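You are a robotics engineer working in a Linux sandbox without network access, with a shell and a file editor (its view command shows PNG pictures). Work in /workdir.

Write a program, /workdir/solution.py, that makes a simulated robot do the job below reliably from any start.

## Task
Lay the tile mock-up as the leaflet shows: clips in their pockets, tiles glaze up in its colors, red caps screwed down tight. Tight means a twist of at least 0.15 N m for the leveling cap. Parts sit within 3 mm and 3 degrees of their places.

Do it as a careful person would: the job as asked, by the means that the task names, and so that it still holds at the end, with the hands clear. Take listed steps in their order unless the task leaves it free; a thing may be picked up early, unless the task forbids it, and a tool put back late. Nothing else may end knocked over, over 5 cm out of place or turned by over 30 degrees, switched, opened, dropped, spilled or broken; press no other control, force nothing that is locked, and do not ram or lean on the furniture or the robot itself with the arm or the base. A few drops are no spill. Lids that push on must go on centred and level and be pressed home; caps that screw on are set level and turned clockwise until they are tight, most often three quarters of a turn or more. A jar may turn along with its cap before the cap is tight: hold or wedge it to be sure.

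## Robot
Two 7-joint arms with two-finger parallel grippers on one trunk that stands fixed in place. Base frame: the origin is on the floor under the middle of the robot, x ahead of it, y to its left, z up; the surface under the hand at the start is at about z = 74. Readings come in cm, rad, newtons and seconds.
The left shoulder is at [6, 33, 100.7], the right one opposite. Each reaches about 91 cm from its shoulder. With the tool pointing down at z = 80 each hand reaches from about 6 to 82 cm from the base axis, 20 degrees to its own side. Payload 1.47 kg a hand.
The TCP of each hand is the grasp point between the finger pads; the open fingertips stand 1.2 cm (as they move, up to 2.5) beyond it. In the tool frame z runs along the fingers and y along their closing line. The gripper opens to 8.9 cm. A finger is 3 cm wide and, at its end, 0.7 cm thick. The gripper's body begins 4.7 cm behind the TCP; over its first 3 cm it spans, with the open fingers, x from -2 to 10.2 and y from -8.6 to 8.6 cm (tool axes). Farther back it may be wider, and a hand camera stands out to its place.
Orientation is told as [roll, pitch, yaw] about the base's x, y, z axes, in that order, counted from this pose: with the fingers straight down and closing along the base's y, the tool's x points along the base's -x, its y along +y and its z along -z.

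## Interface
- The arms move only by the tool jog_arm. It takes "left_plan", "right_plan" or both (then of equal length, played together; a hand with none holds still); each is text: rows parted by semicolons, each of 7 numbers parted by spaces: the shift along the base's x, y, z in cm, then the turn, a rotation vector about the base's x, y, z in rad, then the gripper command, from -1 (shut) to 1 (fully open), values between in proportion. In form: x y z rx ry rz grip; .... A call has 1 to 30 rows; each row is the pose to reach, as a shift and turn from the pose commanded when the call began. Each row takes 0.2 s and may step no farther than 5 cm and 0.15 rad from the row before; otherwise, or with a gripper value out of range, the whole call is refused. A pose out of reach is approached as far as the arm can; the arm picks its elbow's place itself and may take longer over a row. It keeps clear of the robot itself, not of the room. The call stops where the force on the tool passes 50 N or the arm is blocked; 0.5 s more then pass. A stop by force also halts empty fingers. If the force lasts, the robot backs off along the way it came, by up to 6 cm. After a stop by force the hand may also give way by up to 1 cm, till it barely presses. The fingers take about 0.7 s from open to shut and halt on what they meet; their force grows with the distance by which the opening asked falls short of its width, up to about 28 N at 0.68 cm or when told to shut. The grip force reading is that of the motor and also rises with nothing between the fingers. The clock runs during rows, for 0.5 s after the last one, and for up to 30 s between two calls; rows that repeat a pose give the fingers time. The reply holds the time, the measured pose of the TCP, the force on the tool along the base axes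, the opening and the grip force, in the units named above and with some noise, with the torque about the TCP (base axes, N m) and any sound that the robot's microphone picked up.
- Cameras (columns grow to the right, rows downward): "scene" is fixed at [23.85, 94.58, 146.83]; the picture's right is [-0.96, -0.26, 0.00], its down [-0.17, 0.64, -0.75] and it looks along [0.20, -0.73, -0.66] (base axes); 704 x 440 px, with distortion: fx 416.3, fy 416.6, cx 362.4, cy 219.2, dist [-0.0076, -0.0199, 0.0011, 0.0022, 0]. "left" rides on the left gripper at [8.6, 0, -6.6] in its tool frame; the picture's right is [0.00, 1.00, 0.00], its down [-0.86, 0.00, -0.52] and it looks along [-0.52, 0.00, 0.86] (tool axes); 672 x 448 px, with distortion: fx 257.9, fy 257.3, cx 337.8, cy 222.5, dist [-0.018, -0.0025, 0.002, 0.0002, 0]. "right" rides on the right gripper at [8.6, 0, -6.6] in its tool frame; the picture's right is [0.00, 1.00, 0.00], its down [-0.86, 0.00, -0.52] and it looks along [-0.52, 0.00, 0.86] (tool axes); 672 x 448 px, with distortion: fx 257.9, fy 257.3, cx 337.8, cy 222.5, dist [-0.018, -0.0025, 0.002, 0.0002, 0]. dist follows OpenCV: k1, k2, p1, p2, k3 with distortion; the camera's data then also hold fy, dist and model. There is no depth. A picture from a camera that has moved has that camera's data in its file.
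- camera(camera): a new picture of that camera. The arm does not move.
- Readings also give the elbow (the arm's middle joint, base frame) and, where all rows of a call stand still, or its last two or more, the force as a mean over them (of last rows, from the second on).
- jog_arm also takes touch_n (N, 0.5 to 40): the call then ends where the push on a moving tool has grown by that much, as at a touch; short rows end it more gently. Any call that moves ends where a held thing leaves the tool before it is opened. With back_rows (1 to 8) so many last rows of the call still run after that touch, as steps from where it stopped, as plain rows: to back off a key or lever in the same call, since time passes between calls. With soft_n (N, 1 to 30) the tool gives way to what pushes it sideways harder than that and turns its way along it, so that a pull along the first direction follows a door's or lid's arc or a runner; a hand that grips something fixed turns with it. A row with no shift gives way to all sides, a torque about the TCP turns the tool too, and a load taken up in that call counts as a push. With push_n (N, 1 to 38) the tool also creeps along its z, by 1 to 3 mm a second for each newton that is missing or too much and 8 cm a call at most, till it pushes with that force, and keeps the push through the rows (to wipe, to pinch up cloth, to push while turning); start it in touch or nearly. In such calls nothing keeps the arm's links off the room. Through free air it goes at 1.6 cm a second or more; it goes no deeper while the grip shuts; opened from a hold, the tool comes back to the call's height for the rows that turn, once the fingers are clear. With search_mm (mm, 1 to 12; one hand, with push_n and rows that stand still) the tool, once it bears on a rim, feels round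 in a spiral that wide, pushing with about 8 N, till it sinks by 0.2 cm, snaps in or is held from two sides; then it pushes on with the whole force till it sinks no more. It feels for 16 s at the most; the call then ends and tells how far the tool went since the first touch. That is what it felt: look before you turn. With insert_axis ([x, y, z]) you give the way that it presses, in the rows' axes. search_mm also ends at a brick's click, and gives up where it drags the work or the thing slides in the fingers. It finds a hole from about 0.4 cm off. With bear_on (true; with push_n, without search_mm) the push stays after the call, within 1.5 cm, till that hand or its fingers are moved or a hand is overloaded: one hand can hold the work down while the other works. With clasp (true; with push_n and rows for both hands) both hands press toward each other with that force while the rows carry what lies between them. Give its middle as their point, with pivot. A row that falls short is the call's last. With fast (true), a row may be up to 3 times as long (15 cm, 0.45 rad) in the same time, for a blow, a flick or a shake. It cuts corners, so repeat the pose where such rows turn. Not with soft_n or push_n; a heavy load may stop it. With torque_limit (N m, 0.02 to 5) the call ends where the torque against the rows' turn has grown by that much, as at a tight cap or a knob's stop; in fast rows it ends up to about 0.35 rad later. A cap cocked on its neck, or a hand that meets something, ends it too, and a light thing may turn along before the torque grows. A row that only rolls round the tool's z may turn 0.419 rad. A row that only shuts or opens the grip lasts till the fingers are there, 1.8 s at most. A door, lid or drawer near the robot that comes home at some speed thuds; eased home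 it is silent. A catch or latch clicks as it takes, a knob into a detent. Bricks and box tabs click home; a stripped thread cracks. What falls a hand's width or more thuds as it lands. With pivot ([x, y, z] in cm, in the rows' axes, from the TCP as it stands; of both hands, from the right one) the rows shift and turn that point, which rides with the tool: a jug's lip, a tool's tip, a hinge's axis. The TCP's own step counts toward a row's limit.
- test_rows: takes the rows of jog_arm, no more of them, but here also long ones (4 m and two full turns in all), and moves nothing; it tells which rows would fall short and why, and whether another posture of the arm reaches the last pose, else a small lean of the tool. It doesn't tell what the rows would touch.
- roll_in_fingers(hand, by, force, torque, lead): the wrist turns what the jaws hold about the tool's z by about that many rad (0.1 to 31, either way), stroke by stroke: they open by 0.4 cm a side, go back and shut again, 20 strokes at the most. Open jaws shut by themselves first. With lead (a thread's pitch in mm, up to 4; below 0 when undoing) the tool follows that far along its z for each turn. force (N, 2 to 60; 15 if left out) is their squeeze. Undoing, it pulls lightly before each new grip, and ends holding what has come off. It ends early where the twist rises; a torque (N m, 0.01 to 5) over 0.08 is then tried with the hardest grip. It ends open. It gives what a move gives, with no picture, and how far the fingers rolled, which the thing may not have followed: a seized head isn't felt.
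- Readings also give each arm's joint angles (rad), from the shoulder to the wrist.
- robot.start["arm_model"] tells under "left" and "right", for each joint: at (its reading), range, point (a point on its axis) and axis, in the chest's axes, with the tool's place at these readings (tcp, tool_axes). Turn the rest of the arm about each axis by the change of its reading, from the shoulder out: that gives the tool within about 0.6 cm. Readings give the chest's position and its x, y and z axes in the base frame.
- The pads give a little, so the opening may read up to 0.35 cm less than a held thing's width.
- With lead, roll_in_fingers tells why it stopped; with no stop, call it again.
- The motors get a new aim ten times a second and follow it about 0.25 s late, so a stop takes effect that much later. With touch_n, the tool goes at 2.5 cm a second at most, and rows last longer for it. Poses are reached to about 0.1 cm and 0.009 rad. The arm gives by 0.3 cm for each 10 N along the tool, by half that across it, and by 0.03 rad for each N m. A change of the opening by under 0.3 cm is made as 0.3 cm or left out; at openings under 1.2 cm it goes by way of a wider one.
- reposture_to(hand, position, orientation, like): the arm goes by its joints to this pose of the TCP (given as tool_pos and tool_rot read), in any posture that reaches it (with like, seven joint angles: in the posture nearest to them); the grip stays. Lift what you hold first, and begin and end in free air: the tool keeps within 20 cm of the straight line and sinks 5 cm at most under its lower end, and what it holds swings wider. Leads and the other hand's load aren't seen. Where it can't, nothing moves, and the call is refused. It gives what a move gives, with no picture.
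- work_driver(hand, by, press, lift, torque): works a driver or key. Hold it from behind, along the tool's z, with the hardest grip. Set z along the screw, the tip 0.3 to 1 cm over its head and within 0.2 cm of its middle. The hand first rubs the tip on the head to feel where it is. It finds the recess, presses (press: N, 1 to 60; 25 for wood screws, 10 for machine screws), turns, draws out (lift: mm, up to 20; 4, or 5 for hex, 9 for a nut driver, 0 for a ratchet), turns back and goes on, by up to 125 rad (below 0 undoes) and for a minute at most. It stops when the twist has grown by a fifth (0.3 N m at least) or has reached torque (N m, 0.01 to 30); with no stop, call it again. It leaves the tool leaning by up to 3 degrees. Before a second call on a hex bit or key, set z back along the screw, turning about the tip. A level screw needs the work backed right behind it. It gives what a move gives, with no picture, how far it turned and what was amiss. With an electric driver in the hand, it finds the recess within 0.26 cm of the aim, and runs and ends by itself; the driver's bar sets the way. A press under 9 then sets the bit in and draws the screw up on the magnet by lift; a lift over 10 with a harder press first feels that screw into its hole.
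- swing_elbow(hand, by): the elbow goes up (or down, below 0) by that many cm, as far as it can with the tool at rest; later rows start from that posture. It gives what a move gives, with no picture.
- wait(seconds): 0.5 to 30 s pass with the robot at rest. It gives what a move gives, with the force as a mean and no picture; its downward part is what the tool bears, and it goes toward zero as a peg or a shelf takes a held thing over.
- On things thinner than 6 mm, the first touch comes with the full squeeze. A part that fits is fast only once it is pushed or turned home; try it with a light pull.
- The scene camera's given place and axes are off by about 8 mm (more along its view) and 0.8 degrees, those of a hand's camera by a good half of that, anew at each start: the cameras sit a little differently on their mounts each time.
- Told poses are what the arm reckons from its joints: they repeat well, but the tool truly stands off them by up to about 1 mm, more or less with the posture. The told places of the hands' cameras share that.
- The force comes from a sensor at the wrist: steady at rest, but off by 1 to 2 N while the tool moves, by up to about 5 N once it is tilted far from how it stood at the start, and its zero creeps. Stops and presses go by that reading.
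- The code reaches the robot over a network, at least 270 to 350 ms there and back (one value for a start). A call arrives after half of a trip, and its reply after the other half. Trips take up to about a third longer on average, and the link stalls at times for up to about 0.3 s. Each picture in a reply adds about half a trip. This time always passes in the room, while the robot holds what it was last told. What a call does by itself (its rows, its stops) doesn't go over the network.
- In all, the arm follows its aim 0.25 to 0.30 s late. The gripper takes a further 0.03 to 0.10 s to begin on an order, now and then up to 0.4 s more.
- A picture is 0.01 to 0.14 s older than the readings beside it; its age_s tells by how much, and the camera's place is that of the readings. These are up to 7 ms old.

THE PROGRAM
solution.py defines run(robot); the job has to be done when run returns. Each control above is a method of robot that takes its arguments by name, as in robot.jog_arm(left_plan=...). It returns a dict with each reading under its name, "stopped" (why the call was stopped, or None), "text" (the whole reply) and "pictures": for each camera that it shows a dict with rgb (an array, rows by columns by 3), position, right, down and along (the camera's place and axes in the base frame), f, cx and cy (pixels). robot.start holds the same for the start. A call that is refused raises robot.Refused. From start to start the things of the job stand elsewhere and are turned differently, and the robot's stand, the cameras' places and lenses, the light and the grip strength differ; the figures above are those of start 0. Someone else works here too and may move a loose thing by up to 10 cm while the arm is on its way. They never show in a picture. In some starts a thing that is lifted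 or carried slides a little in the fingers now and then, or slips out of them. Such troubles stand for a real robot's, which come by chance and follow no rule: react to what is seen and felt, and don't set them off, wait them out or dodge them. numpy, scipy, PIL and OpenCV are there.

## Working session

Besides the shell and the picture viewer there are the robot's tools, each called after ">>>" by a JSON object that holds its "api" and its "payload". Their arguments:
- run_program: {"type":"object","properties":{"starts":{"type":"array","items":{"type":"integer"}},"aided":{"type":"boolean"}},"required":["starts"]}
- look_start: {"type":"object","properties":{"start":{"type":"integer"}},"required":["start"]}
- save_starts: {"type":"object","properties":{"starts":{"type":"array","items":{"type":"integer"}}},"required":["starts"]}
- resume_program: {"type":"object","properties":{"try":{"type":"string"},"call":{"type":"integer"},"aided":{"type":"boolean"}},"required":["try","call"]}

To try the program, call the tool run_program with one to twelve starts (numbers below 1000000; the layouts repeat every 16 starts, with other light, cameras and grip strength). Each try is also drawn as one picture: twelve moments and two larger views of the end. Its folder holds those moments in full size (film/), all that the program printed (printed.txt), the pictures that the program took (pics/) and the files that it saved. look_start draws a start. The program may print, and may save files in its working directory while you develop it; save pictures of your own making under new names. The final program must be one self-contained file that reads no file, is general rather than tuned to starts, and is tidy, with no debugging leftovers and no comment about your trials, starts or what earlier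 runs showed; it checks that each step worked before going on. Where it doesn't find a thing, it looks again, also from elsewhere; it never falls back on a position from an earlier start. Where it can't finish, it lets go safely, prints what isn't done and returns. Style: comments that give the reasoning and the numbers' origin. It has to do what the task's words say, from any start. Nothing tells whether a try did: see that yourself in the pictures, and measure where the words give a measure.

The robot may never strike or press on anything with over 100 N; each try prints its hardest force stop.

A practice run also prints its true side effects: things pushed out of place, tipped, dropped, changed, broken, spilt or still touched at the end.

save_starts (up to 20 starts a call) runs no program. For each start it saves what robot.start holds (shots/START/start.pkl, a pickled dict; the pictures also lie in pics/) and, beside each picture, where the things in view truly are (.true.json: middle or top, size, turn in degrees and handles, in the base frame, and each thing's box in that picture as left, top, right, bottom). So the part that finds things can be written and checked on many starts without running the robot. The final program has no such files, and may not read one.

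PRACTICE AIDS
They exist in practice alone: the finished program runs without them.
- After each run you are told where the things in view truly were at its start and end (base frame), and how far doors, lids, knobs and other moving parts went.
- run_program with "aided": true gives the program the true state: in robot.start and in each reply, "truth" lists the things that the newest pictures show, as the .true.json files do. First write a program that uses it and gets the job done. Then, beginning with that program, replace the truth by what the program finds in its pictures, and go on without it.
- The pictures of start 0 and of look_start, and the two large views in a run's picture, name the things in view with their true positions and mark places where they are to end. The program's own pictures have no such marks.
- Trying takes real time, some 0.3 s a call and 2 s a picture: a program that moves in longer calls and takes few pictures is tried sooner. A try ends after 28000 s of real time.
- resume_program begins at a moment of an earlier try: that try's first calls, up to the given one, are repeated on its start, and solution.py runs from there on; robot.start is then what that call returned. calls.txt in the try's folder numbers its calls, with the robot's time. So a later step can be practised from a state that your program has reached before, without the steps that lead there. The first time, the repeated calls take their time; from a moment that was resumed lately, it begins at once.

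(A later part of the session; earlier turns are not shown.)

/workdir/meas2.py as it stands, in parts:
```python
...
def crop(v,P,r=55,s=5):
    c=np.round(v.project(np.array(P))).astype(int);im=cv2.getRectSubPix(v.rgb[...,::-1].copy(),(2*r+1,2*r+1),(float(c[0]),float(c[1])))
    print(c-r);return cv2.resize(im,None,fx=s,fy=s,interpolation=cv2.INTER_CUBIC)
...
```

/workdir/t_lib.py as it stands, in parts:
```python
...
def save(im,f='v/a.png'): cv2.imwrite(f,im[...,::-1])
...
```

View /workdir/runs/035_start100/film.png

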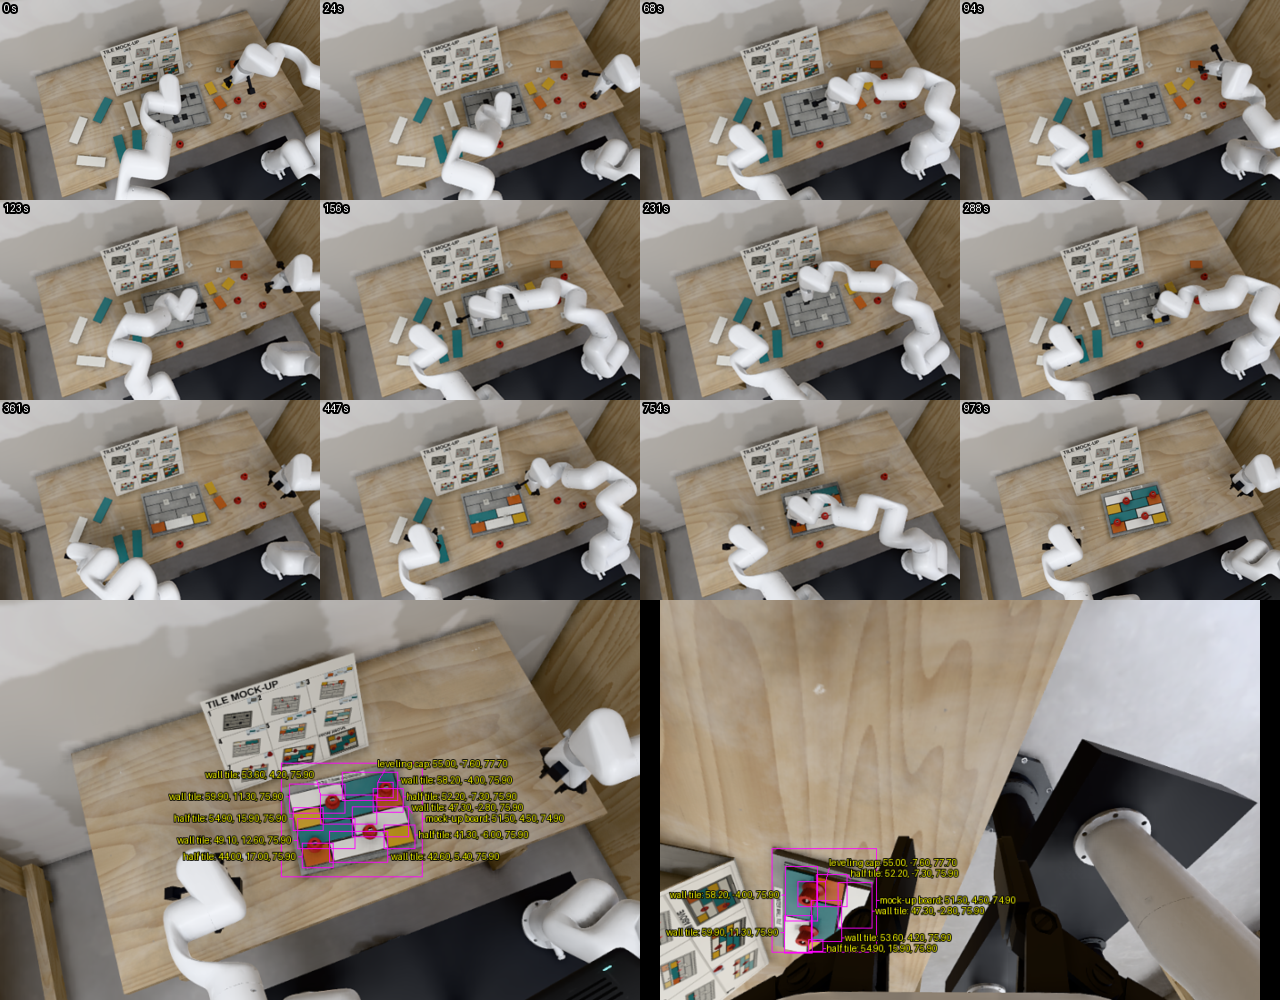

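```bash
cd /workdir && cat > mont_end.py <<'E'
import sys, glob, numpy as np, cv2
from PIL import Image, ImageDraw
run = sys.argv[1]
tiles=[]
for d in sorted(glob.glob(f'runs/{run}_start*')):
    f=sorted(glob.glob(d+'/film/*.png'))[-1]
    im=np.array(Image.open(f).convert('RGB'))
    hsv=cv2.cvtColor(im,cv2.COLOR_RGB2HSV)
    teal=((hsv[...,0]>80)&(hsv[...,0]<105)&(hsv[...,1]>110)&(hsv[...,2]>50)).astype(np.float32)
    teal=cv2.erode(teal,np.ones((3,3)))
    s=cv2.GaussianBlur(teal,(0,0),25)
    y,x=np.unravel_index(s.argmax(),s.shape)
    c=Image.fromarray(im).crop((x-100,y-75,x+100,y+75)).resize((400,300),Image.LANCZOS)
    ImageDraw.Draw(c).text((4,4),d.split('start')[-1],fill=(255,0,255))
    tiles.append(c)
W=4;H=(len(tiles)+3)//4
m=Image.new('RGB',(400*W,300*H))
for i,t in enumerate(tiles): m.paste(t,(400*(i%W),300*(i//W)))
m.save(f'end_{run}.png')
E
python3 mont_end.py 035
```

```text
(no output)
```

View /workdir/end_035.png

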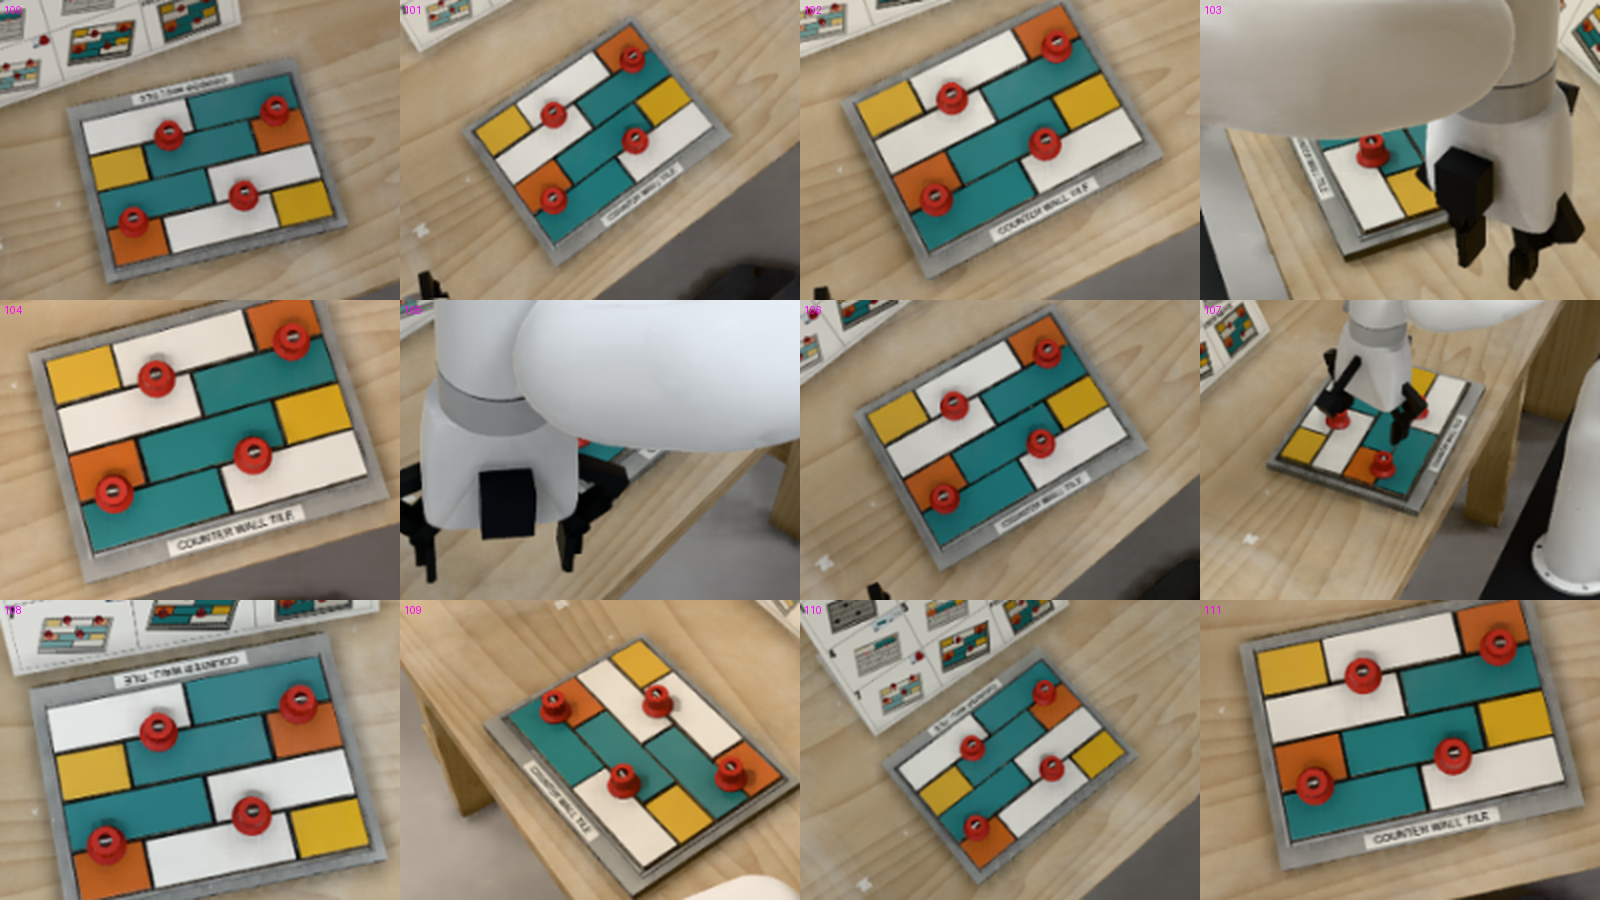

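```bash
cd /workdir && python3 - <<'E'
import glob
from PIL import Image, ImageDraw
m=Image.new('RGB',(504*3,336*3))
for r,s in enumerate((103,105,107)):
    fs=sorted(glob.glob(f'runs/035_start{s}/pics/*.png'))[-3:]
    for c,f in enumerate(fs):
        im=Image.open(f).convert('RGB').resize((504,336),Image.LANCZOS)
        ImageDraw.Draw(im).text((4,4),f'{s} '+f.split('/')[-1],fill=(255,0,255))
        m.paste(im,(504*c,336*r))
m.save('end_035b.png')
E
```

```text
(no output)
```

View /workdir/end_035b.png

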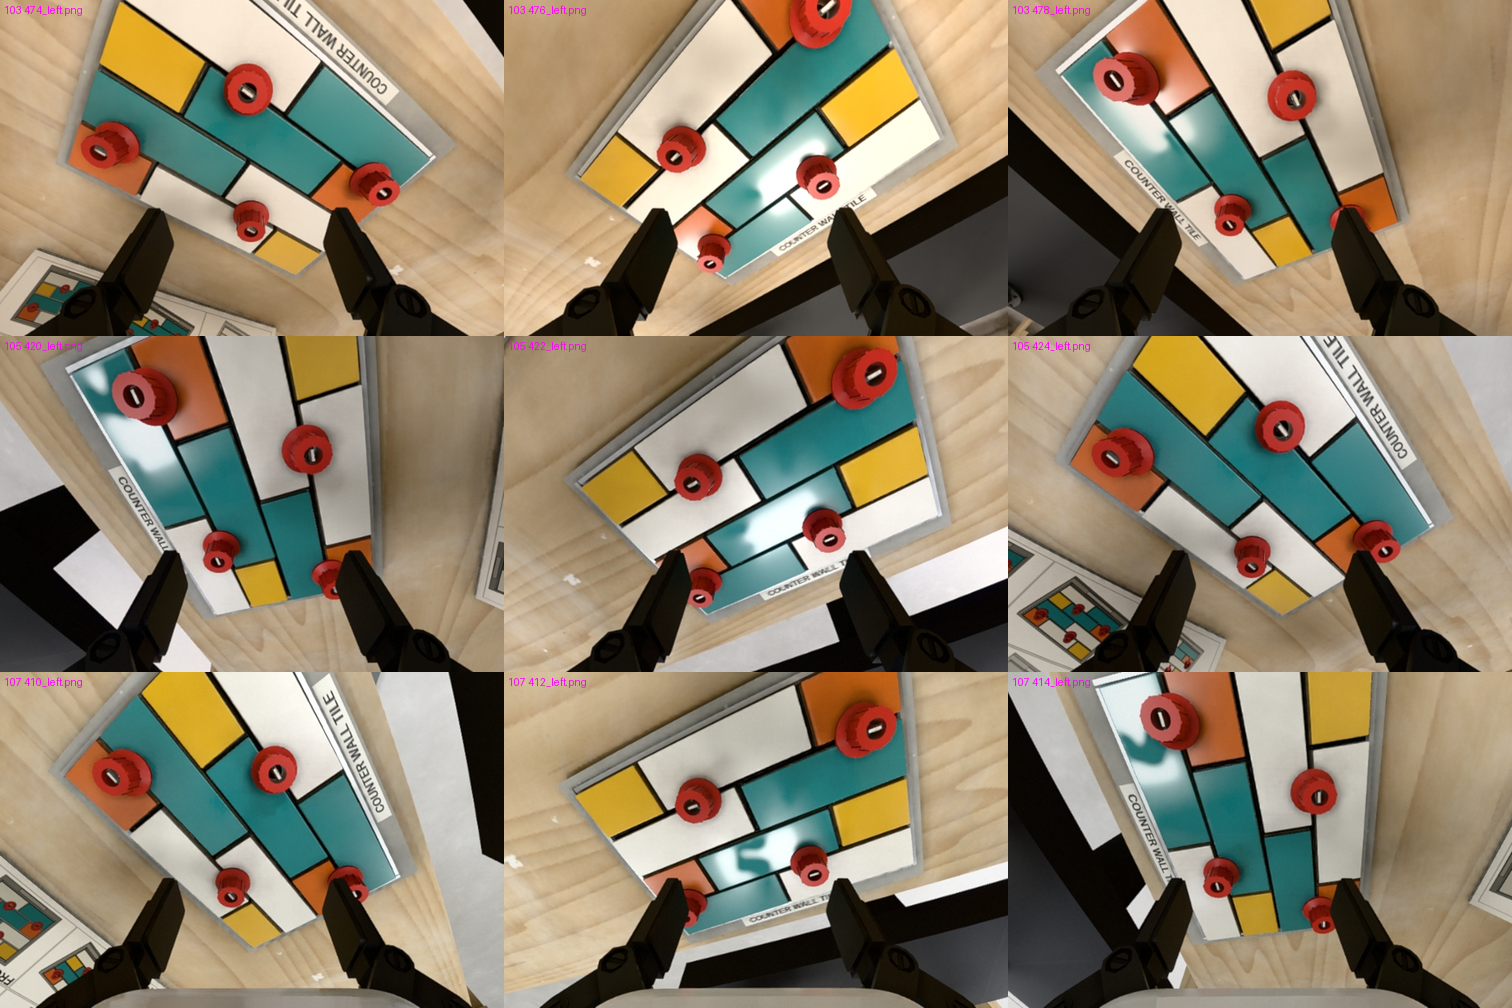

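```bash
cd /workdir && head -5 runs/035_start102/calls.txt | cut -c1-250; echo; for s in 100 101 102 103 104 105 106 107 108 109 110 111; do echo -n "$s: "; grep -c -i "roll_in_fingers" runs/035_start$s/calls.txt | tr '\n' ' '; grep -i -c -E "left the|slip|thud|leaves|stopp" runs/035_start$s/calls.txt; done
```

```text
1 8.5 s jog_arm
2 10.8 s jog_arm
3 11.1 s camera
4 13.9 s jog_arm
5 14.3 s camera

100: 4 0
101: 4 0
102: 4 0
103: 4 0
104: 4 0
105: 4 0
106: 4 0
107: 4 0
108: 4 0
109: 4 0
110: 4 0
111: 4 0
```

>>> {"api": "run_program", "payload": {"starts": [112,113,114,115,208,209,210,211,214,215,221,223]}}

```text
start 112: the program ran to its end; ended at 999 s after 379 calls; force stops 0; side effects: none; picture: runs/036_start112/film.png
truly, at the start (base frame, cm): mock-up board middle [44.7, 6.7, 74.9], turned -89.0 degrees; half tile middle [51.2, -47.1, 74.5], turned 1.0 degrees; wall tile middle [62.9, 49.0, 74.5], turned -100.0 degrees; half tile middle [28.9, -16.6, 74.5], turned -144.0 degrees; wall tile middle [54.2, 29.5, 74.5], turned -5.0 degrees; wall tile middle [48.3, 41.2, 74.5], turned -3.0 degrees; half tile middle [65.0, -24.1, 74.5], turned -54.0 degrees; wall tile middle [33.1, 28.9, 74.5], turned 3.0 degrees; half tile middle [65.2, -34.2, 74.5], turned -161.0 degrees; wall tile middle [30.6, 42.0, 74.5], turned -178.0 degrees; wall tile middle [40.3, 57.2, 74.5], turned 92.0 degrees; leveling clip middle [42.0, -19.0, 75.9], turned 171.0 degrees; leveling clip middle [36.2, -24.8, 75.9], turned 99.0 degrees; leveling clip middle [39.1, -42.5, 75.9], turned -143.0 degrees; leveling clip middle [46.9, -30.1, 75.9], turned -48.0 degrees; leveling cap middle [27.0, -6.6, 75.3], turned 161.0 degrees
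truly, at the end (base frame, cm): mock-up board middle [44.5, 6.7, 74.9], turned -89.0 degrees; half tile middle [42.5, -4.8, 75.9], turned 91.0 degrees; wall tile middle [37.0, -1.1, 75.9], turned 91.0 degrees; half tile middle [42.3, 18.3, 75.9], turned -88.0 degrees; wall tile middle [53.4, 6.8, 75.9], turned -89.0 degrees; wall tile middle [42.3, 6.7, 75.9], turned -89.0 degrees; half tile middle [53.5, -4.7, 75.9], turned -89.0 degrees; wall tile middle [47.9, -1.0, 75.9], turned -89.0 degrees; half tile middle [53.2, 18.5, 75.9], turned -89.0 degrees; wall tile middle [36.8, 14.4, 75.9], turned 91.0 degrees; wall tile middle [47.7, 14.4, 75.9], turned -89.0 degrees; leveling clip middle [50.8, -4.8, 77.0], turned -91.0 degrees; leveling clip middle [50.6, 10.7, 77.0], turned 89.0 degrees; leveling clip middle [39.6, 2.8, 77.0], turned -91.0 degrees; leveling clip middle [39.5, 18.3, 77.0], turned 90.0 degrees; leveling cap middle [50.8, -4.8, 77.7], turned -167.0 degrees
The mock-up is laid: 4 clips, 10 tiles, 4 caps tight.

start 113: the program ran to its end; ended at 1144 s after 430 calls; force stops 0; side effects: none; picture: runs/036_start113/film.png
truly, at the start (base frame, cm): mock-up board middle [52.4, 15.0, 74.9], turned -90.0 degrees; half tile middle [60.6, -20.5, 74.5], turned -167.0 degrees; wall tile middle [76.7, 61.3, 74.5], turned 132.0 degrees; half tile middle [71.2, 22.1, 74.5], turned -100.0 degrees; wall tile middle [70.0, 35.3, 74.5], turned -93.0 degrees; wall tile middle [42.8, 49.5, 74.5], turned 37.0 degrees; half tile middle [72.3, 10.4, 74.5], turned 23.0 degrees; wall tile middle [45.7, 38.7, 74.5], turned 1.0 degrees; half tile middle [57.8, -10.8, 74.5], turned -80.0 degrees; wall tile middle [67.5, 48.4, 74.5],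 turned 4.0 degrees; wall tile middle [47.7, 65.5, 74.5], turned -139.0 degrees; leveling clip middle [37.3, -18.2, 75.9], turned 86.0 degrees; leveling clip middle [86.7, -19.1, 75.9], turned -77.0 degrees; leveling clip middle [50.2, -6.4, 75.9], turned -87.0 degrees; leveling clip middle [77.3, -18.9, 75.9], turned -122.0 degrees; leveling cap middle [52.8, -34.6, 75.3], turned 27.0 degrees
truly, at the end (base frame, cm): mock-up board middle [52.4, 15.0, 74.9], turned -90.0 degrees; half tile middle [50.3, 3.3, 75.9], turned -90.0 degrees; wall tile middle [44.8, 7.2, 75.9], turned 90.0 degrees; half tile middle [50.3, 26.6, 75.9], turned -90.0 degrees; wall tile middle [55.8, 22.7, 75.9], turned 91.0 degrees; wall tile middle [55.7, 7.3, 75.9], turned -90.0 degrees; half tile middle [61.3, 3.5, 75.9], turned 90.0 degrees; wall tile middle [50.2, 15.1, 75.9], turned -90.0 degrees; half tile middle [61.3, 26.6, 75.9], turned -91.0 degrees; wall tile middle [44.8, 22.7, 75.9], turned -89.0 degrees; wall tile middle [61.3, 15.1, 75.9], turned 90.0 degrees; leveling clip middle [47.5, 26.6, 77.0], turned 88.0 degrees; leveling clip middle [47.5, 11.1, 77.0], turned 88.0 degrees; leveling clip middle [58.5, 18.9, 77.0], turned -91.0 degrees; leveling clip middle [58.5, 3.4, 77.0], turned -92.0 degrees; leveling cap middle [47.5, 11.1, 77.7], turned 124.0 degrees
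The mock-up is laid: 4 clips, 10 tiles, 4 caps tight.

start 114: the program ran to its end; ended at 1066 s after 396 calls; force stops 0; side effects: none; picture: runs/036_start114/film.png
truly, at the start (base frame, cm): mock-up board middle [51.2, 8.6, 74.9], turned -92.0 degrees; half tile middle [58.6, -29.5, 74.5], turned 90.0 degrees; wall tile middle [52.6, 47.4, 74.5], turned -82.0 degrees; half tile middle [38.3, -42.3, 74.5], turned -166.0 degrees; wall tile middle [60.4, 33.0, 74.5], turned 0.0 degrees; wall tile middle [39.5, 42.8, 74.5], turned 2.0 degrees; half tile middle [54.1, -42.3, 74.5], turned -5.0 degrees; wall tile middle [42.2, 33.7, 74.5], turned 14.0 degrees; half tile middle [72.6, -18.4, 74.5], turned 156.0 degrees; wall tile middle [67.7, 44.2, 74.5], turned -176.0 degrees; wall tile middle [40.5, 55.6, 74.5], turned -77.0 degrees; leveling clip middle [47.0, -18.8, 75.9], turned 149.0 degrees; leveling clip middle [57.0, -17.9, 75.9], turned 123.0 degrees; leveling clip middle [32.6, -15.1, 75.9], turned -160.0 degrees; leveling clip middle [69.4, -43.0, 75.9], turned 16.0 degrees; leveling cap middle [32.9, -6.8, 75.3], turned 26.0 degrees
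truly, at the end (base frame, cm): mock-up board middle [51.1, 8.6, 74.9], turned -92.0 degrees; half tile middle [48.6, -3.0, 75.9], turned 88.0 degrees; wall tile middle [43.3, 1.1, 75.9], turned 89.0 degrees; half tile middle [49.3, 20.3, 75.9], turned -91.0 degrees; wall tile middle [60.0, 8.4, 75.9], turned -91.0 degrees; wall tile middle [43.7, 16.5, 75.9], turned -91.0 degrees; half tile middle [59.6, -3.2, 75.9], turned 89.0 degrees; wall tile middle [54.2, 0.7, 75.9], turned -91.0 degrees; half tile middle [60.3, 19.9, 75.9], turned 89.0 degrees; wall tile middle [49.0, 8.6, 75.9], turned 89.0 degrees; wall tile middle [54.7, 16.3, 75.9], turned 89.0 degrees; leveling clip middle [56.9, -3.1, 77.0], turned 87.0 degrees; leveling clip middle [46.1, 4.9, 77.0], turned -93.0 degrees; leveling clip middle [57.4, 12.4, 77.0], turned -93.0 degrees; leveling clip middle [46.6, 20.4, 77.0], turned 87.0 degrees; leveling cap middle [56.9, -3.1, 77.7], turned 53.0 degrees
The mock-up is laid: 4 clips, 10 tiles, 4 caps tight.

start 115: the program ran to its end; ended at 949 s after 349 calls; force stops 0; side effects: none; picture: runs/036_start115/film.png
truly, at the start (base frame, cm): mock-up board middle [47.4, 15.0, 74.9], turned -90.0 degrees; half tile middle [67.2, -10.4, 74.5], turned 120.0 degrees; wall tile middle [59.6, 59.8, 74.5], turned 44.0 degrees; half tile middle [41.8, -22.0, 74.5], turned -134.0 degrees; wall tile middle [59.1, 39.1, 74.5], turned -5.0 degrees; wall tile middle [39.1, 48.9, 74.5], turned 4.0 degrees; half tile middle [64.2, -35.9, 74.5], turned -160.0 degrees; wall tile middle [38.2, 39.6, 74.5], turned 12.0 degrees; half tile middle [84.5, -14.9, 74.5], turned -30.0 degrees; wall tile middle [66.3, 47.5, 74.5], turned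 2.0 degrees; wall tile middle [43.0, 63.7, 74.5], turned -14.0 degrees; leveling clip middle [43.4, -13.3, 75.9], turned -82.0 degrees; leveling clip middle [52.5, -20.4, 75.9], turned 37.0 degrees; leveling clip middle [57.6, -12.4, 75.9], turned 63.0 degrees; leveling clip middle [65.1, 5.5, 75.9], turned -69.0 degrees; leveling cap middle [34.4, -31.9, 75.3], turned -147.0 degrees
truly, at the end (base frame, cm): mock-up board middle [47.4, 15.0, 74.9], turned -90.0 degrees; half tile middle [56.3, 26.6, 75.9], turned 90.0 degrees; wall tile middle [56.3, 15.1, 75.9], turned -90.0 degrees; half tile middle [56.2, 3.4, 75.9], turned -90.0 degrees; wall tile middle [50.7, 22.7, 75.9], turned -90.0 degrees; wall tile middle [39.8, 22.8, 75.9], turned -89.0 degrees; half tile middle [45.2, 26.6, 75.9], turned -90.0 degrees; wall tile middle [50.7, 7.3, 75.9], turned -90.0 degrees; half tile middle [45.2, 3.4, 75.9], turned -90.0 degrees; wall tile middle [45.3, 15.1, 75.9], turned -90.0 degrees; wall tile middle [39.8, 7.3, 75.9], turned -89.0 degrees; leveling clip middle [53.5, 18.9, 77.0], turned -92.0 degrees; leveling clip middle [53.5, 3.4, 77.0], turned 88.0 degrees; leveling clip middle [42.5, 26.6, 77.0], turned 88.0 degrees; leveling clip middle [42.5, 11.1, 77.0], turned -92.0 degrees; leveling cap middle [53.5, 3.4, 77.7], turned -78.0 degrees
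The mock-up is laid: 4 clips, 10 tiles, 4 caps tight.

start 208: the program ran to its end; ended at 1123 s after 426 calls; force stops 0; side effects: none; picture: runs/036_start208/film.png
truly, at the start (base frame, cm): mock-up board middle [44.7, 6.7, 74.9], turned -89.0 degrees; half tile middle [51.2, -47.1, 74.5], turned 1.0 degrees; wall tile middle [62.9, 49.0, 74.5], turned -100.0 degrees; half tile middle [28.9, -16.6, 74.5], turned -144.0 degrees; wall tile middle [54.2, 29.5, 74.5], turned -5.0 degrees; wall tile middle [48.3, 41.2, 74.5], turned -3.0 degrees; half tile middle [65.0, -24.1, 74.5], turned -54.0 degrees; wall tile middle [33.1, 28.9, 74.5], turned 3.0 degrees; half tile middle [65.2, -34.2, 74.5], turned -161.0 degrees; wall tile middle [30.6, 42.0, 74.5], turned -178.0 degrees; wall tile middle [40.3, 57.2, 74.5], turned 92.0 degrees; leveling clip middle [42.0, -19.0, 75.9], turned 171.0 degrees; leveling clip middle [36.2, -24.8, 75.9], turned 99.0 degrees; leveling clip middle [39.1, -42.5, 75.9], turned -143.0 degrees; leveling clip middle [46.9, -30.1, 75.9], turned -48.0 degrees; leveling cap middle [27.0, -6.6, 75.3], turned 161.0 degrees
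truly, at the end (base frame, cm): mock-up board middle [44.5, 6.3, 74.9], turned -90.0 degrees; half tile middle [42.4, -5.4, 75.9], turned 91.0 degrees; wall tile middle [36.9, -1.5, 75.9], turned 91.0 degrees; half tile middle [53.4, -5.2, 75.9], turned -89.0 degrees; wall tile middle [53.3, 6.5, 75.9], turned -89.0 degrees; wall tile middle [47.8, -1.5, 75.9], turned -89.0 degrees; half tile middle [42.2, 17.9, 75.9], turned -89.0 degrees; wall tile middle [36.8, 14.0, 75.9], turned -89.0 degrees; half tile middle [53.2, 17.9, 75.9], turned -90.0 degrees; wall tile middle [42.2, 6.4, 75.9], turned 91.0 degrees; wall tile middle [47.7, 14.1, 75.9], turned -89.0 degrees; leveling clip middle [39.6, 2.4, 77.0], turned 89.0 degrees; leveling clip middle [50.5, 10.3, 77.0], turned 89.0 degrees; leveling clip middle [39.5, 17.9, 77.0], turned 89.0 degrees; leveling cap middle [50.5, 10.3, 77.7], turned -122.0 degrees; leveling cap middle [39.6, 2.4, 77.7], turned 33.0 degrees
The mock-up is laid: 4 clips, 10 tiles, 4 caps tight.

start 209: the program ran to its end; ended at 1159 s after 448 calls; force stops 0; side effects: none; picture: runs/036_start209/film.png
truly, at the start (base frame, cm): mock-up board middle [52.4, 15.0, 74.9], turned -90.0 degrees; half tile middle [60.6, -20.5, 74.5], turned -167.0 degrees; wall tile middle [76.7, 61.3, 74.5], turned 132.0 degrees; half tile middle [71.2, 22.1, 74.5], turned -100.0 degrees; wall tile middle [70.0, 35.3, 74.5], turned -93.0 degrees; wall tile middle [42.8, 49.5, 74.5], turned 37.0 degrees; half tile middle [72.3, 10.4, 74.5], turned 23.0 degrees; wall tile middle [45.7, 38.7, 74.5], turned 1.0 degrees; half tile middle [57.8, -10.8, 74.5], turned -80.0 degrees; wall tile middle [67.5, 48.4, 74.5], turned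 4.0 degrees; wall tile middle [47.7, 65.5, 74.5], turned -139.0 degrees; leveling clip middle [37.3, -18.2, 75.9], turned 86.0 degrees; leveling clip middle [86.7, -19.1, 75.9], turned -77.0 degrees; leveling clip middle [50.2, -6.4, 75.9], turned -87.0 degrees; leveling clip middle [77.3, -18.9, 75.9], turned -122.0 degrees; leveling cap middle [52.8, -34.6, 75.3], turned 27.0 degrees
truly, at the end (base frame, cm): mock-up board middle [52.3, 14.8, 74.9], turned -90.0 degrees; half tile middle [50.1, 3.2, 75.9], turned -90.0 degrees; wall tile middle [44.7, 7.0, 75.9], turned 91.0 degrees; half tile middle [50.1, 26.4, 75.9], turned -90.0 degrees; wall tile middle [55.6, 22.5, 75.9], turned 90.0 degrees; wall tile middle [44.7, 22.5, 75.9], turned -89.0 degrees; half tile middle [61.2, 3.2, 75.9], turned 91.0 degrees; wall tile middle [55.6, 7.0, 75.9], turned -90.0 degrees; half tile middle [61.2, 26.4, 75.9], turned -90.0 degrees; wall tile middle [50.1, 14.8, 75.9], turned -90.0 degrees; wall tile middle [61.1, 14.8, 75.9], turned 90.0 degrees; leveling clip middle [58.4, 3.3, 77.0], turned 88.0 degrees; leveling clip middle [47.4, 10.9, 77.0], turned 89.0 degrees; leveling clip middle [58.4, 18.8, 77.0], turned -92.0 degrees; leveling clip middle [47.4, 26.5, 77.0], turned -92.0 degrees; leveling cap middle [47.4, 10.9, 77.7], turned 122.0 degrees
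The mock-up is laid: 4 clips, 10 tiles, 4 caps tight.

start 210: the program ran to its end; ended at 1097 s after 399 calls; force stops 0; side effects: none; picture: runs/036_start210/film.png
truly, at the start (base frame, cm): mock-up board middle [51.2, 8.6, 74.9], turned -92.0 degrees; half tile middle [58.6, -29.5, 74.5], turned 90.0 degrees; wall tile middle [52.6, 47.4, 74.5], turned -82.0 degrees; half tile middle [38.3, -42.3, 74.5], turned -166.0 degrees; wall tile middle [60.4, 33.0, 74.5], turned 0.0 degrees; wall tile middle [39.5, 42.8, 74.5], turned 2.0 degrees; half tile middle [54.1, -42.3, 74.5], turned -5.0 degrees; wall tile middle [42.2, 33.7, 74.5], turned 14.0 degrees; half tile middle [72.6, -18.4, 74.5], turned 156.0 degrees; wall tile middle [67.7, 44.2, 74.5], turned -176.0 degrees; wall tile middle [40.5, 55.6, 74.5], turned -77.0 degrees; leveling clip middle [47.0, -18.8, 75.9], turned 149.0 degrees; leveling clip middle [57.0, -17.9, 75.9], turned 123.0 degrees; leveling clip middle [32.6, -15.1, 75.9], turned -160.0 degrees; leveling clip middle [69.4, -43.0, 75.9], turned 16.0 degrees; leveling cap middle [32.9, -6.8, 75.3], turned 26.0 degrees
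truly, at the end (base frame, cm): mock-up board middle [51.2, 8.6, 74.9], turned -92.0 degrees; half tile middle [48.7, -2.9, 75.9], turned 89.0 degrees; wall tile middle [43.3, 1.1, 75.9], turned 89.0 degrees; half tile middle [59.6, -3.2, 75.9], turned -91.0 degrees; wall tile middle [60.0, 8.5, 75.9], turned -91.0 degrees; wall tile middle [49.0, 8.7, 75.9], turned -91.0 degrees; half tile middle [49.3, 20.4, 75.9], turned 89.0 degrees; wall tile middle [54.2, 0.8, 75.9], turned -91.0 degrees; half tile middle [60.3, 20.0, 75.9], turned 89.0 degrees; wall tile middle [43.8, 16.6, 75.9], turned 89.0 degrees; wall tile middle [54.7, 16.3, 75.9], turned 89.0 degrees; leveling clip middle [56.9, -3.1, 77.0], turned 87.0 degrees; leveling clip middle [46.2, 4.9, 77.0], turned -93.0 degrees; leveling clip middle [57.4, 12.3, 77.0], turned -93.0 degrees; leveling clip middle [46.6, 20.4, 77.0], turned 88.0 degrees; leveling cap middle [56.9, -3.1, 77.7], turned 55.0 degrees
The mock-up is laid: 4 clips, 10 tiles, 4 caps tight.

start 211: the program ran to its end; ended at 1029 s after 390 calls; force stops 0; side effects: none; picture: runs/036_start211/film.png
truly, at the start (base frame, cm): mock-up board middle [47.4, 15.0, 74.9], turned -90.0 degrees; half tile middle [67.2, -10.4, 74.5], turned 120.0 degrees; wall tile middle [59.6, 59.8, 74.5], turned 44.0 degrees; half tile middle [41.8, -22.0, 74.5], turned -134.0 degrees; wall tile middle [59.1, 39.1, 74.5], turned -5.0 degrees; wall tile middle [39.1, 48.9, 74.5], turned 4.0 degrees; half tile middle [64.2, -35.9, 74.5], turned -160.0 degrees; wall tile middle [38.2, 39.6, 74.5], turned 12.0 degrees; half tile middle [84.5, -14.9, 74.5], turned -30.0 degrees; wall tile middle [66.3, 47.5, 74.5], turned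 2.0 degrees; wall tile middle [43.0, 63.7, 74.5], turned -14.0 degrees; leveling clip middle [43.4, -13.3, 75.9], turned -82.0 degrees; leveling clip middle [52.5, -20.4, 75.9], turned 37.0 degrees; leveling clip middle [57.6, -12.4, 75.9], turned 63.0 degrees; leveling clip middle [65.1, 5.5, 75.9], turned -69.0 degrees; leveling cap middle [34.4, -31.9, 75.3], turned -147.0 degrees
truly, at the end (base frame, cm): mock-up board middle [47.4, 15.0, 74.9], turned -90.0 degrees; half tile middle [56.2, 26.7, 75.9], turned 89.0 degrees; wall tile middle [39.8, 7.2, 75.9], turned -89.0 degrees; half tile middle [56.3, 3.4, 75.9], turned -89.0 degrees; wall tile middle [56.2, 15.0, 75.9], turned -90.0 degrees; wall tile middle [39.8, 22.7, 75.9], turned -89.0 degrees; half tile middle [45.3, 26.6, 75.9], turned -89.0 degrees; wall tile middle [50.7, 7.2, 75.9], turned -90.0 degrees; half tile middle [45.3, 3.4, 75.9], turned -90.0 degrees; wall tile middle [45.2, 15.1, 75.9], turned -90.0 degrees; wall tile middle [50.8, 22.7, 75.9], turned -90.0 degrees; leveling clip middle [42.5, 11.1, 77.0], turned -92.0 degrees; leveling clip middle [42.5, 26.6, 77.0], turned 89.0 degrees; leveling clip middle [53.5, 3.4, 77.0], turned 88.0 degrees; leveling clip middle [53.5, 18.9, 77.0], turned -92.0 degrees; leveling cap middle [53.5, 3.4, 77.7], turned -76.0 degrees
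The mock-up is laid: 4 clips, 10 tiles, 4 caps tight.

start 214: the program ran to its end; ended at 1130 s after 427 calls; force stops 0; side effects: none; picture: runs/036_start214/film.png
truly, at the start (base frame, cm): mock-up board middle [59.3, 14.7, 74.9], turned -88.0 degrees; half tile middle [47.7, -14.3, 74.5], turned 16.0 degrees; wall tile middle [62.9, 61.2, 74.5], turned -100.0 degrees; half tile middle [82.9, -18.0, 74.5], turned 97.0 degrees; wall tile middle [66.5, 41.4, 74.5], turned -1.0 degrees; wall tile middle [49.5, 47.4, 74.5], turned 12.0 degrees; half tile middle [61.9, -36.1, 74.5], turned 149.0 degrees; wall tile middle [49.6, 37.7, 74.5], turned -4.0 degrees; half tile middle [69.7, -13.4, 74.5], turned -152.0 degrees; wall tile middle [76.5, 55.8, 74.5], turned -133.0 degrees; wall tile middle [49.0, 58.9, 74.5], turned 21.0 degrees; leveling clip middle [58.0, -9.3, 75.9], turned 32.0 degrees; leveling clip middle [76.1, -21.9, 75.9], turned 144.0 degrees; leveling clip middle [49.8, -24.2, 75.9], turned 25.0 degrees; leveling clip middle [46.3, -7.3, 75.9], turned -177.0 degrees; leveling cap middle [42.3, -30.1, 75.3], turned -12.0 degrees
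truly, at the end (base frame, cm): mock-up board middle [59.3, 14.7, 74.9], turned -88.0 degrees; half tile middle [57.5, 3.1, 75.9], turned 92.0 degrees; wall tile middle [52.0, 6.7, 75.9], turned -88.0 degrees; half tile middle [68.6, 3.4, 75.9], turned 92.0 degrees; wall tile middle [62.4, 22.5, 75.9], turned -87.0 degrees; wall tile middle [62.9, 7.1, 75.9], turned -88.0 degrees; half tile middle [56.8, 26.3, 75.9], turned 92.0 degrees; wall tile middle [57.1, 14.7, 75.9], turned -88.0 degrees; half tile middle [67.8, 26.6, 75.9], turned -88.0 degrees; wall tile middle [51.5, 22.2, 75.9], turned 92.0 degrees; wall tile middle [68.2, 15.0, 75.9], turned -88.0 degrees; leveling clip middle [65.8, 3.3, 77.0], turned 90.0 degrees; leveling clip middle [54.1, 26.2, 77.0], turned -90.0 degrees; leveling clip middle [54.5, 10.7, 77.0], turned 90.0 degrees; leveling clip middle [65.3, 18.8, 77.0], turned 91.0 degrees; leveling cap middle [54.5, 10.7, 77.7], turned 63.0 degrees
The mock-up is laid: 4 clips, 10 tiles, 4 caps tight.

start 215: the program ran to its end; ended at 1017 s after 396 calls; force stops 0; side effects: none; picture: runs/036_start215/film.png
truly, at the start (base frame, cm): mock-up board middle [42.4, 0.0, 74.9], turned -90.0 degrees; half tile middle [70.7, -22.8, 74.5], turned 87.0 degrees; wall tile middle [54.2, 46.7, 74.5], turned 129.0 degrees; half tile middle [41.0, -24.1, 74.5], turned -82.0 degrees; wall tile middle [53.9, 25.7, 74.5], turned 1.0 degrees; wall tile middle [33.9, 32.9, 74.5], turned 1.0 degrees; half tile middle [60.1, -29.1, 74.5], turned 174.0 degrees; wall tile middle [33.0, 23.2, 74.5], turned 0.0 degrees; half tile middle [61.9, 10.8, 74.5], turned 167.0 degrees; wall tile middle [57.6, 34.4, 74.5], turned 0.0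 degrees; wall tile middle [29.2, 46.5, 74.5], turned -94.0 degrees; leveling clip middle [41.8, -49.1, 75.9], turned 114.0 degrees; leveling clip middle [30.5, -35.7, 75.9], turned 2.0 degrees; leveling clip middle [52.5, -21.2, 75.9], turned 61.0 degrees; leveling clip middle [46.6, -42.4, 75.9], turned 27.0 degrees; leveling cap middle [25.1, -16.9, 75.3], turned 170.0 degrees
truly, at the end (base frame, cm): mock-up board middle [42.4, 0.0, 74.9], turned -90.0 degrees; half tile middle [40.3, -11.5, 75.9], turned 90.0 degrees; wall tile middle [34.8, -7.7, 75.9], turned 90.0 degrees; half tile middle [51.2, -11.6, 75.9], turned -89.0 degrees; wall tile middle [45.7, 7.7, 75.9], turned -90.0 degrees; wall tile middle [45.7, -7.8, 75.9], turned -89.0 degrees; half tile middle [40.2, 11.7, 75.9], turned 91.0 degrees; wall tile middle [40.3, 0.1, 75.9], turned -90.0 degrees; half tile middle [51.2, 11.6, 75.9], turned -90.0 degrees; wall tile middle [34.8, 7.8, 75.9], turned -90.0 degrees; wall tile middle [51.3, 0.0, 75.9], turned 90.0 degrees; leveling clip middle [37.5, 11.6, 77.0], turned -92.0 degrees; leveling clip middle [37.5, -3.9, 77.0], turned 88.0 degrees; leveling clip middle [48.5, 3.9, 77.0], turned 88.0 degrees; leveling cap middle [37.5, 11.6, 77.7], turned -141.0 degrees; leveling cap middle [37.5, -3.9, 77.7], turned -14.0 degrees
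The mock-up is laid: 4 clips, 10 tiles, 4 caps tight.

start 221: the program ran to its end; ended at 1137 s after 415 calls; force stops 0; side effects: none; picture: runs/036_start221/film.png
truly, at the start (base frame, cm): mock-up board middle [55.1, 9.5, 74.9], turned -87.0 degrees; half tile middle [89.4, -22.5, 74.5], turned -56.0 degrees; wall tile middle [80.3, 50.2, 74.5], turned -79.0 degrees; half tile middle [49.1, -28.7, 74.5], turned -153.0 degrees; wall tile middle [67.1, 35.9, 74.5], turned -18.0 degrees; wall tile middle [49.8, 42.8, 74.5], turned 4.0 degrees; half tile middle [74.3, -17.5, 74.5], turned -31.0 degrees; wall tile middle [47.4, 32.1, 74.5], turned -1.0 degrees; half tile middle [62.8, -15.5, 74.5], turned 152.0 degrees; wall tile middle [77.7, 6.6, 74.5], turned 80.0 degrees; wall tile middle [53.7, 58.1, 74.5], turned 41.0 degrees; leveling clip middle [62.9, -29.2, 75.9], turned 169.0 degrees; leveling clip middle [77.7, -41.5, 75.9], turned -175.0 degrees; leveling clip middle [49.8, -36.5, 75.9], turned 59.0 degrees; leveling clip middle [77.2, -9.2, 75.9], turned 163.0 degrees; leveling cap middle [49.4, -18.6, 75.3], turned 44.0 degrees
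truly, at the end (base frame, cm): mock-up board middle [55.1, 9.5, 74.9], turned -87.0 degrees; half tile middle [53.6, -2.2, 75.9], turned -87.0 degrees; wall tile middle [48.0, 1.3, 75.9], turned 94.0 degrees; half tile middle [52.2, 21.0, 75.9], turned -86.0 degrees; wall tile middle [57.9, 17.4, 75.9], turned -86.0 degrees; wall tile middle [52.9, 9.4, 75.9], turned -86.0 degrees; half tile middle [64.6, -1.5, 75.9], turned -85.0 degrees; wall tile middle [58.9, 1.9, 75.9], turned -86.0 degrees; half tile middle [63.3, 21.6, 75.9], turned 93.0 degrees; wall tile middle [47.0, 16.7, 75.9], turned 94.0 degrees; wall tile middle [63.9, 10.1, 75.9], turned -86.0 degrees; leveling clip middle [60.9, 13.7, 77.0], turned -87.0 degrees; leveling clip middle [49.5, 20.8, 77.0], turned -88.0 degrees; leveling clip middle [50.5, 5.4, 77.0], turned -88.0 degrees; leveling cap middle [61.9, -1.7, 77.7], turned 96.0 degrees; leveling cap middle [49.5, 20.8, 77.7], turned 19.0 degrees
The mock-up is laid: 4 clips, 10 tiles, 4 caps tight.

start 223: the program ran to its end; ended at 1036 s after 396 calls; force stops 0; side effects: none; picture: runs/036_start223/film.png
truly, at the start (base frame, cm): mock-up board middle [42.4, 10.0, 74.9], turned -90.0 degrees; half tile middle [33.5, -42.3, 74.5], turned -128.0 degrees; wall tile middle [52.9, 55.4, 74.5], turned 42.0 degrees; half tile middle [47.2, -12.5, 74.5], turned -3.0 degrees; wall tile middle [51.4, 34.7, 74.5], turned 170.0 degrees; wall tile middle [33.9, 41.2, 74.5], turned -163.0 degrees; half tile middle [47.3, -21.8, 74.5], turned 158.0 degrees; wall tile middle [32.5, 31.3, 74.5], turned -2.0 degrees; half tile middle [53.2, -32.5, 74.5], turned -113.0 degrees; wall tile middle [56.2, 44.3, 74.5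], turned -1.0 degrees; wall tile middle [32.2, 61.8, 74.5], turned 53.0 degrees; leveling clip middle [59.0, -22.6, 75.9], turned 141.0 degrees; leveling clip middle [34.3, -15.5, 75.9], turned -23.0 degrees; leveling clip middle [59.8, -7.3, 75.9], turned 12.0 degrees; leveling clip middle [39.1, -21.4, 75.9], turned -165.0 degrees; leveling cap middle [23.5, -14.4, 75.3], turned 116.0 degrees
truly, at the end (base frame, cm): mock-up board middle [38.8, 8.1, 74.9], turned -90.0 degrees; half tile middle [47.7, 19.7, 75.9], turned -90.0 degrees; wall tile middle [31.1, 0.4, 75.9], turned -90.0 degrees; half tile middle [47.6, -3.6, 75.9], turned 90.0 degrees; wall tile middle [42.1, 15.9, 75.9], turned 89.0 degrees; wall tile middle [42.1, 0.3, 75.9], turned 90.0 degrees; half tile middle [36.7, 19.8, 75.9], turned -89.0 degrees; wall tile middle [36.6, 8.2, 75.9], turned -90.0 degrees; half tile middle [36.6, -3.5, 75.9], turned -90.0 degrees; wall tile middle [31.2, 15.9, 75.9], turned -90.0 degrees; wall tile middle [47.6, 8.1, 75.9], turned -90.0 degrees; leveling clip middle [44.9, 12.0, 77.0], turned -92.0 degrees; leveling clip middle [33.9, 4.2, 77.0], turned -92.0 degrees; leveling clip middle [33.9, 19.8, 77.0], turned -92.0 degrees; leveling cap middle [44.8, -3.5, 77.7], turned 142.0 degrees; leveling cap middle [33.9, 19.8, 77.7], turned 92.0 degrees
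The mock-up is laid: 4 clips, 10 tiles, 4 caps tight.
```

```bash
cd /workdir && python3 mont_end.py 036 && ls runs/036_start223/film
```

```text
00_0s.png
01_30s.png
02_71s.png
03_98s.png
04_146s.png
05_189s.png
06_269s.png
07_333s.png
08_466s.png
09_586s.png
10_916s.png
11_1036s.png
```

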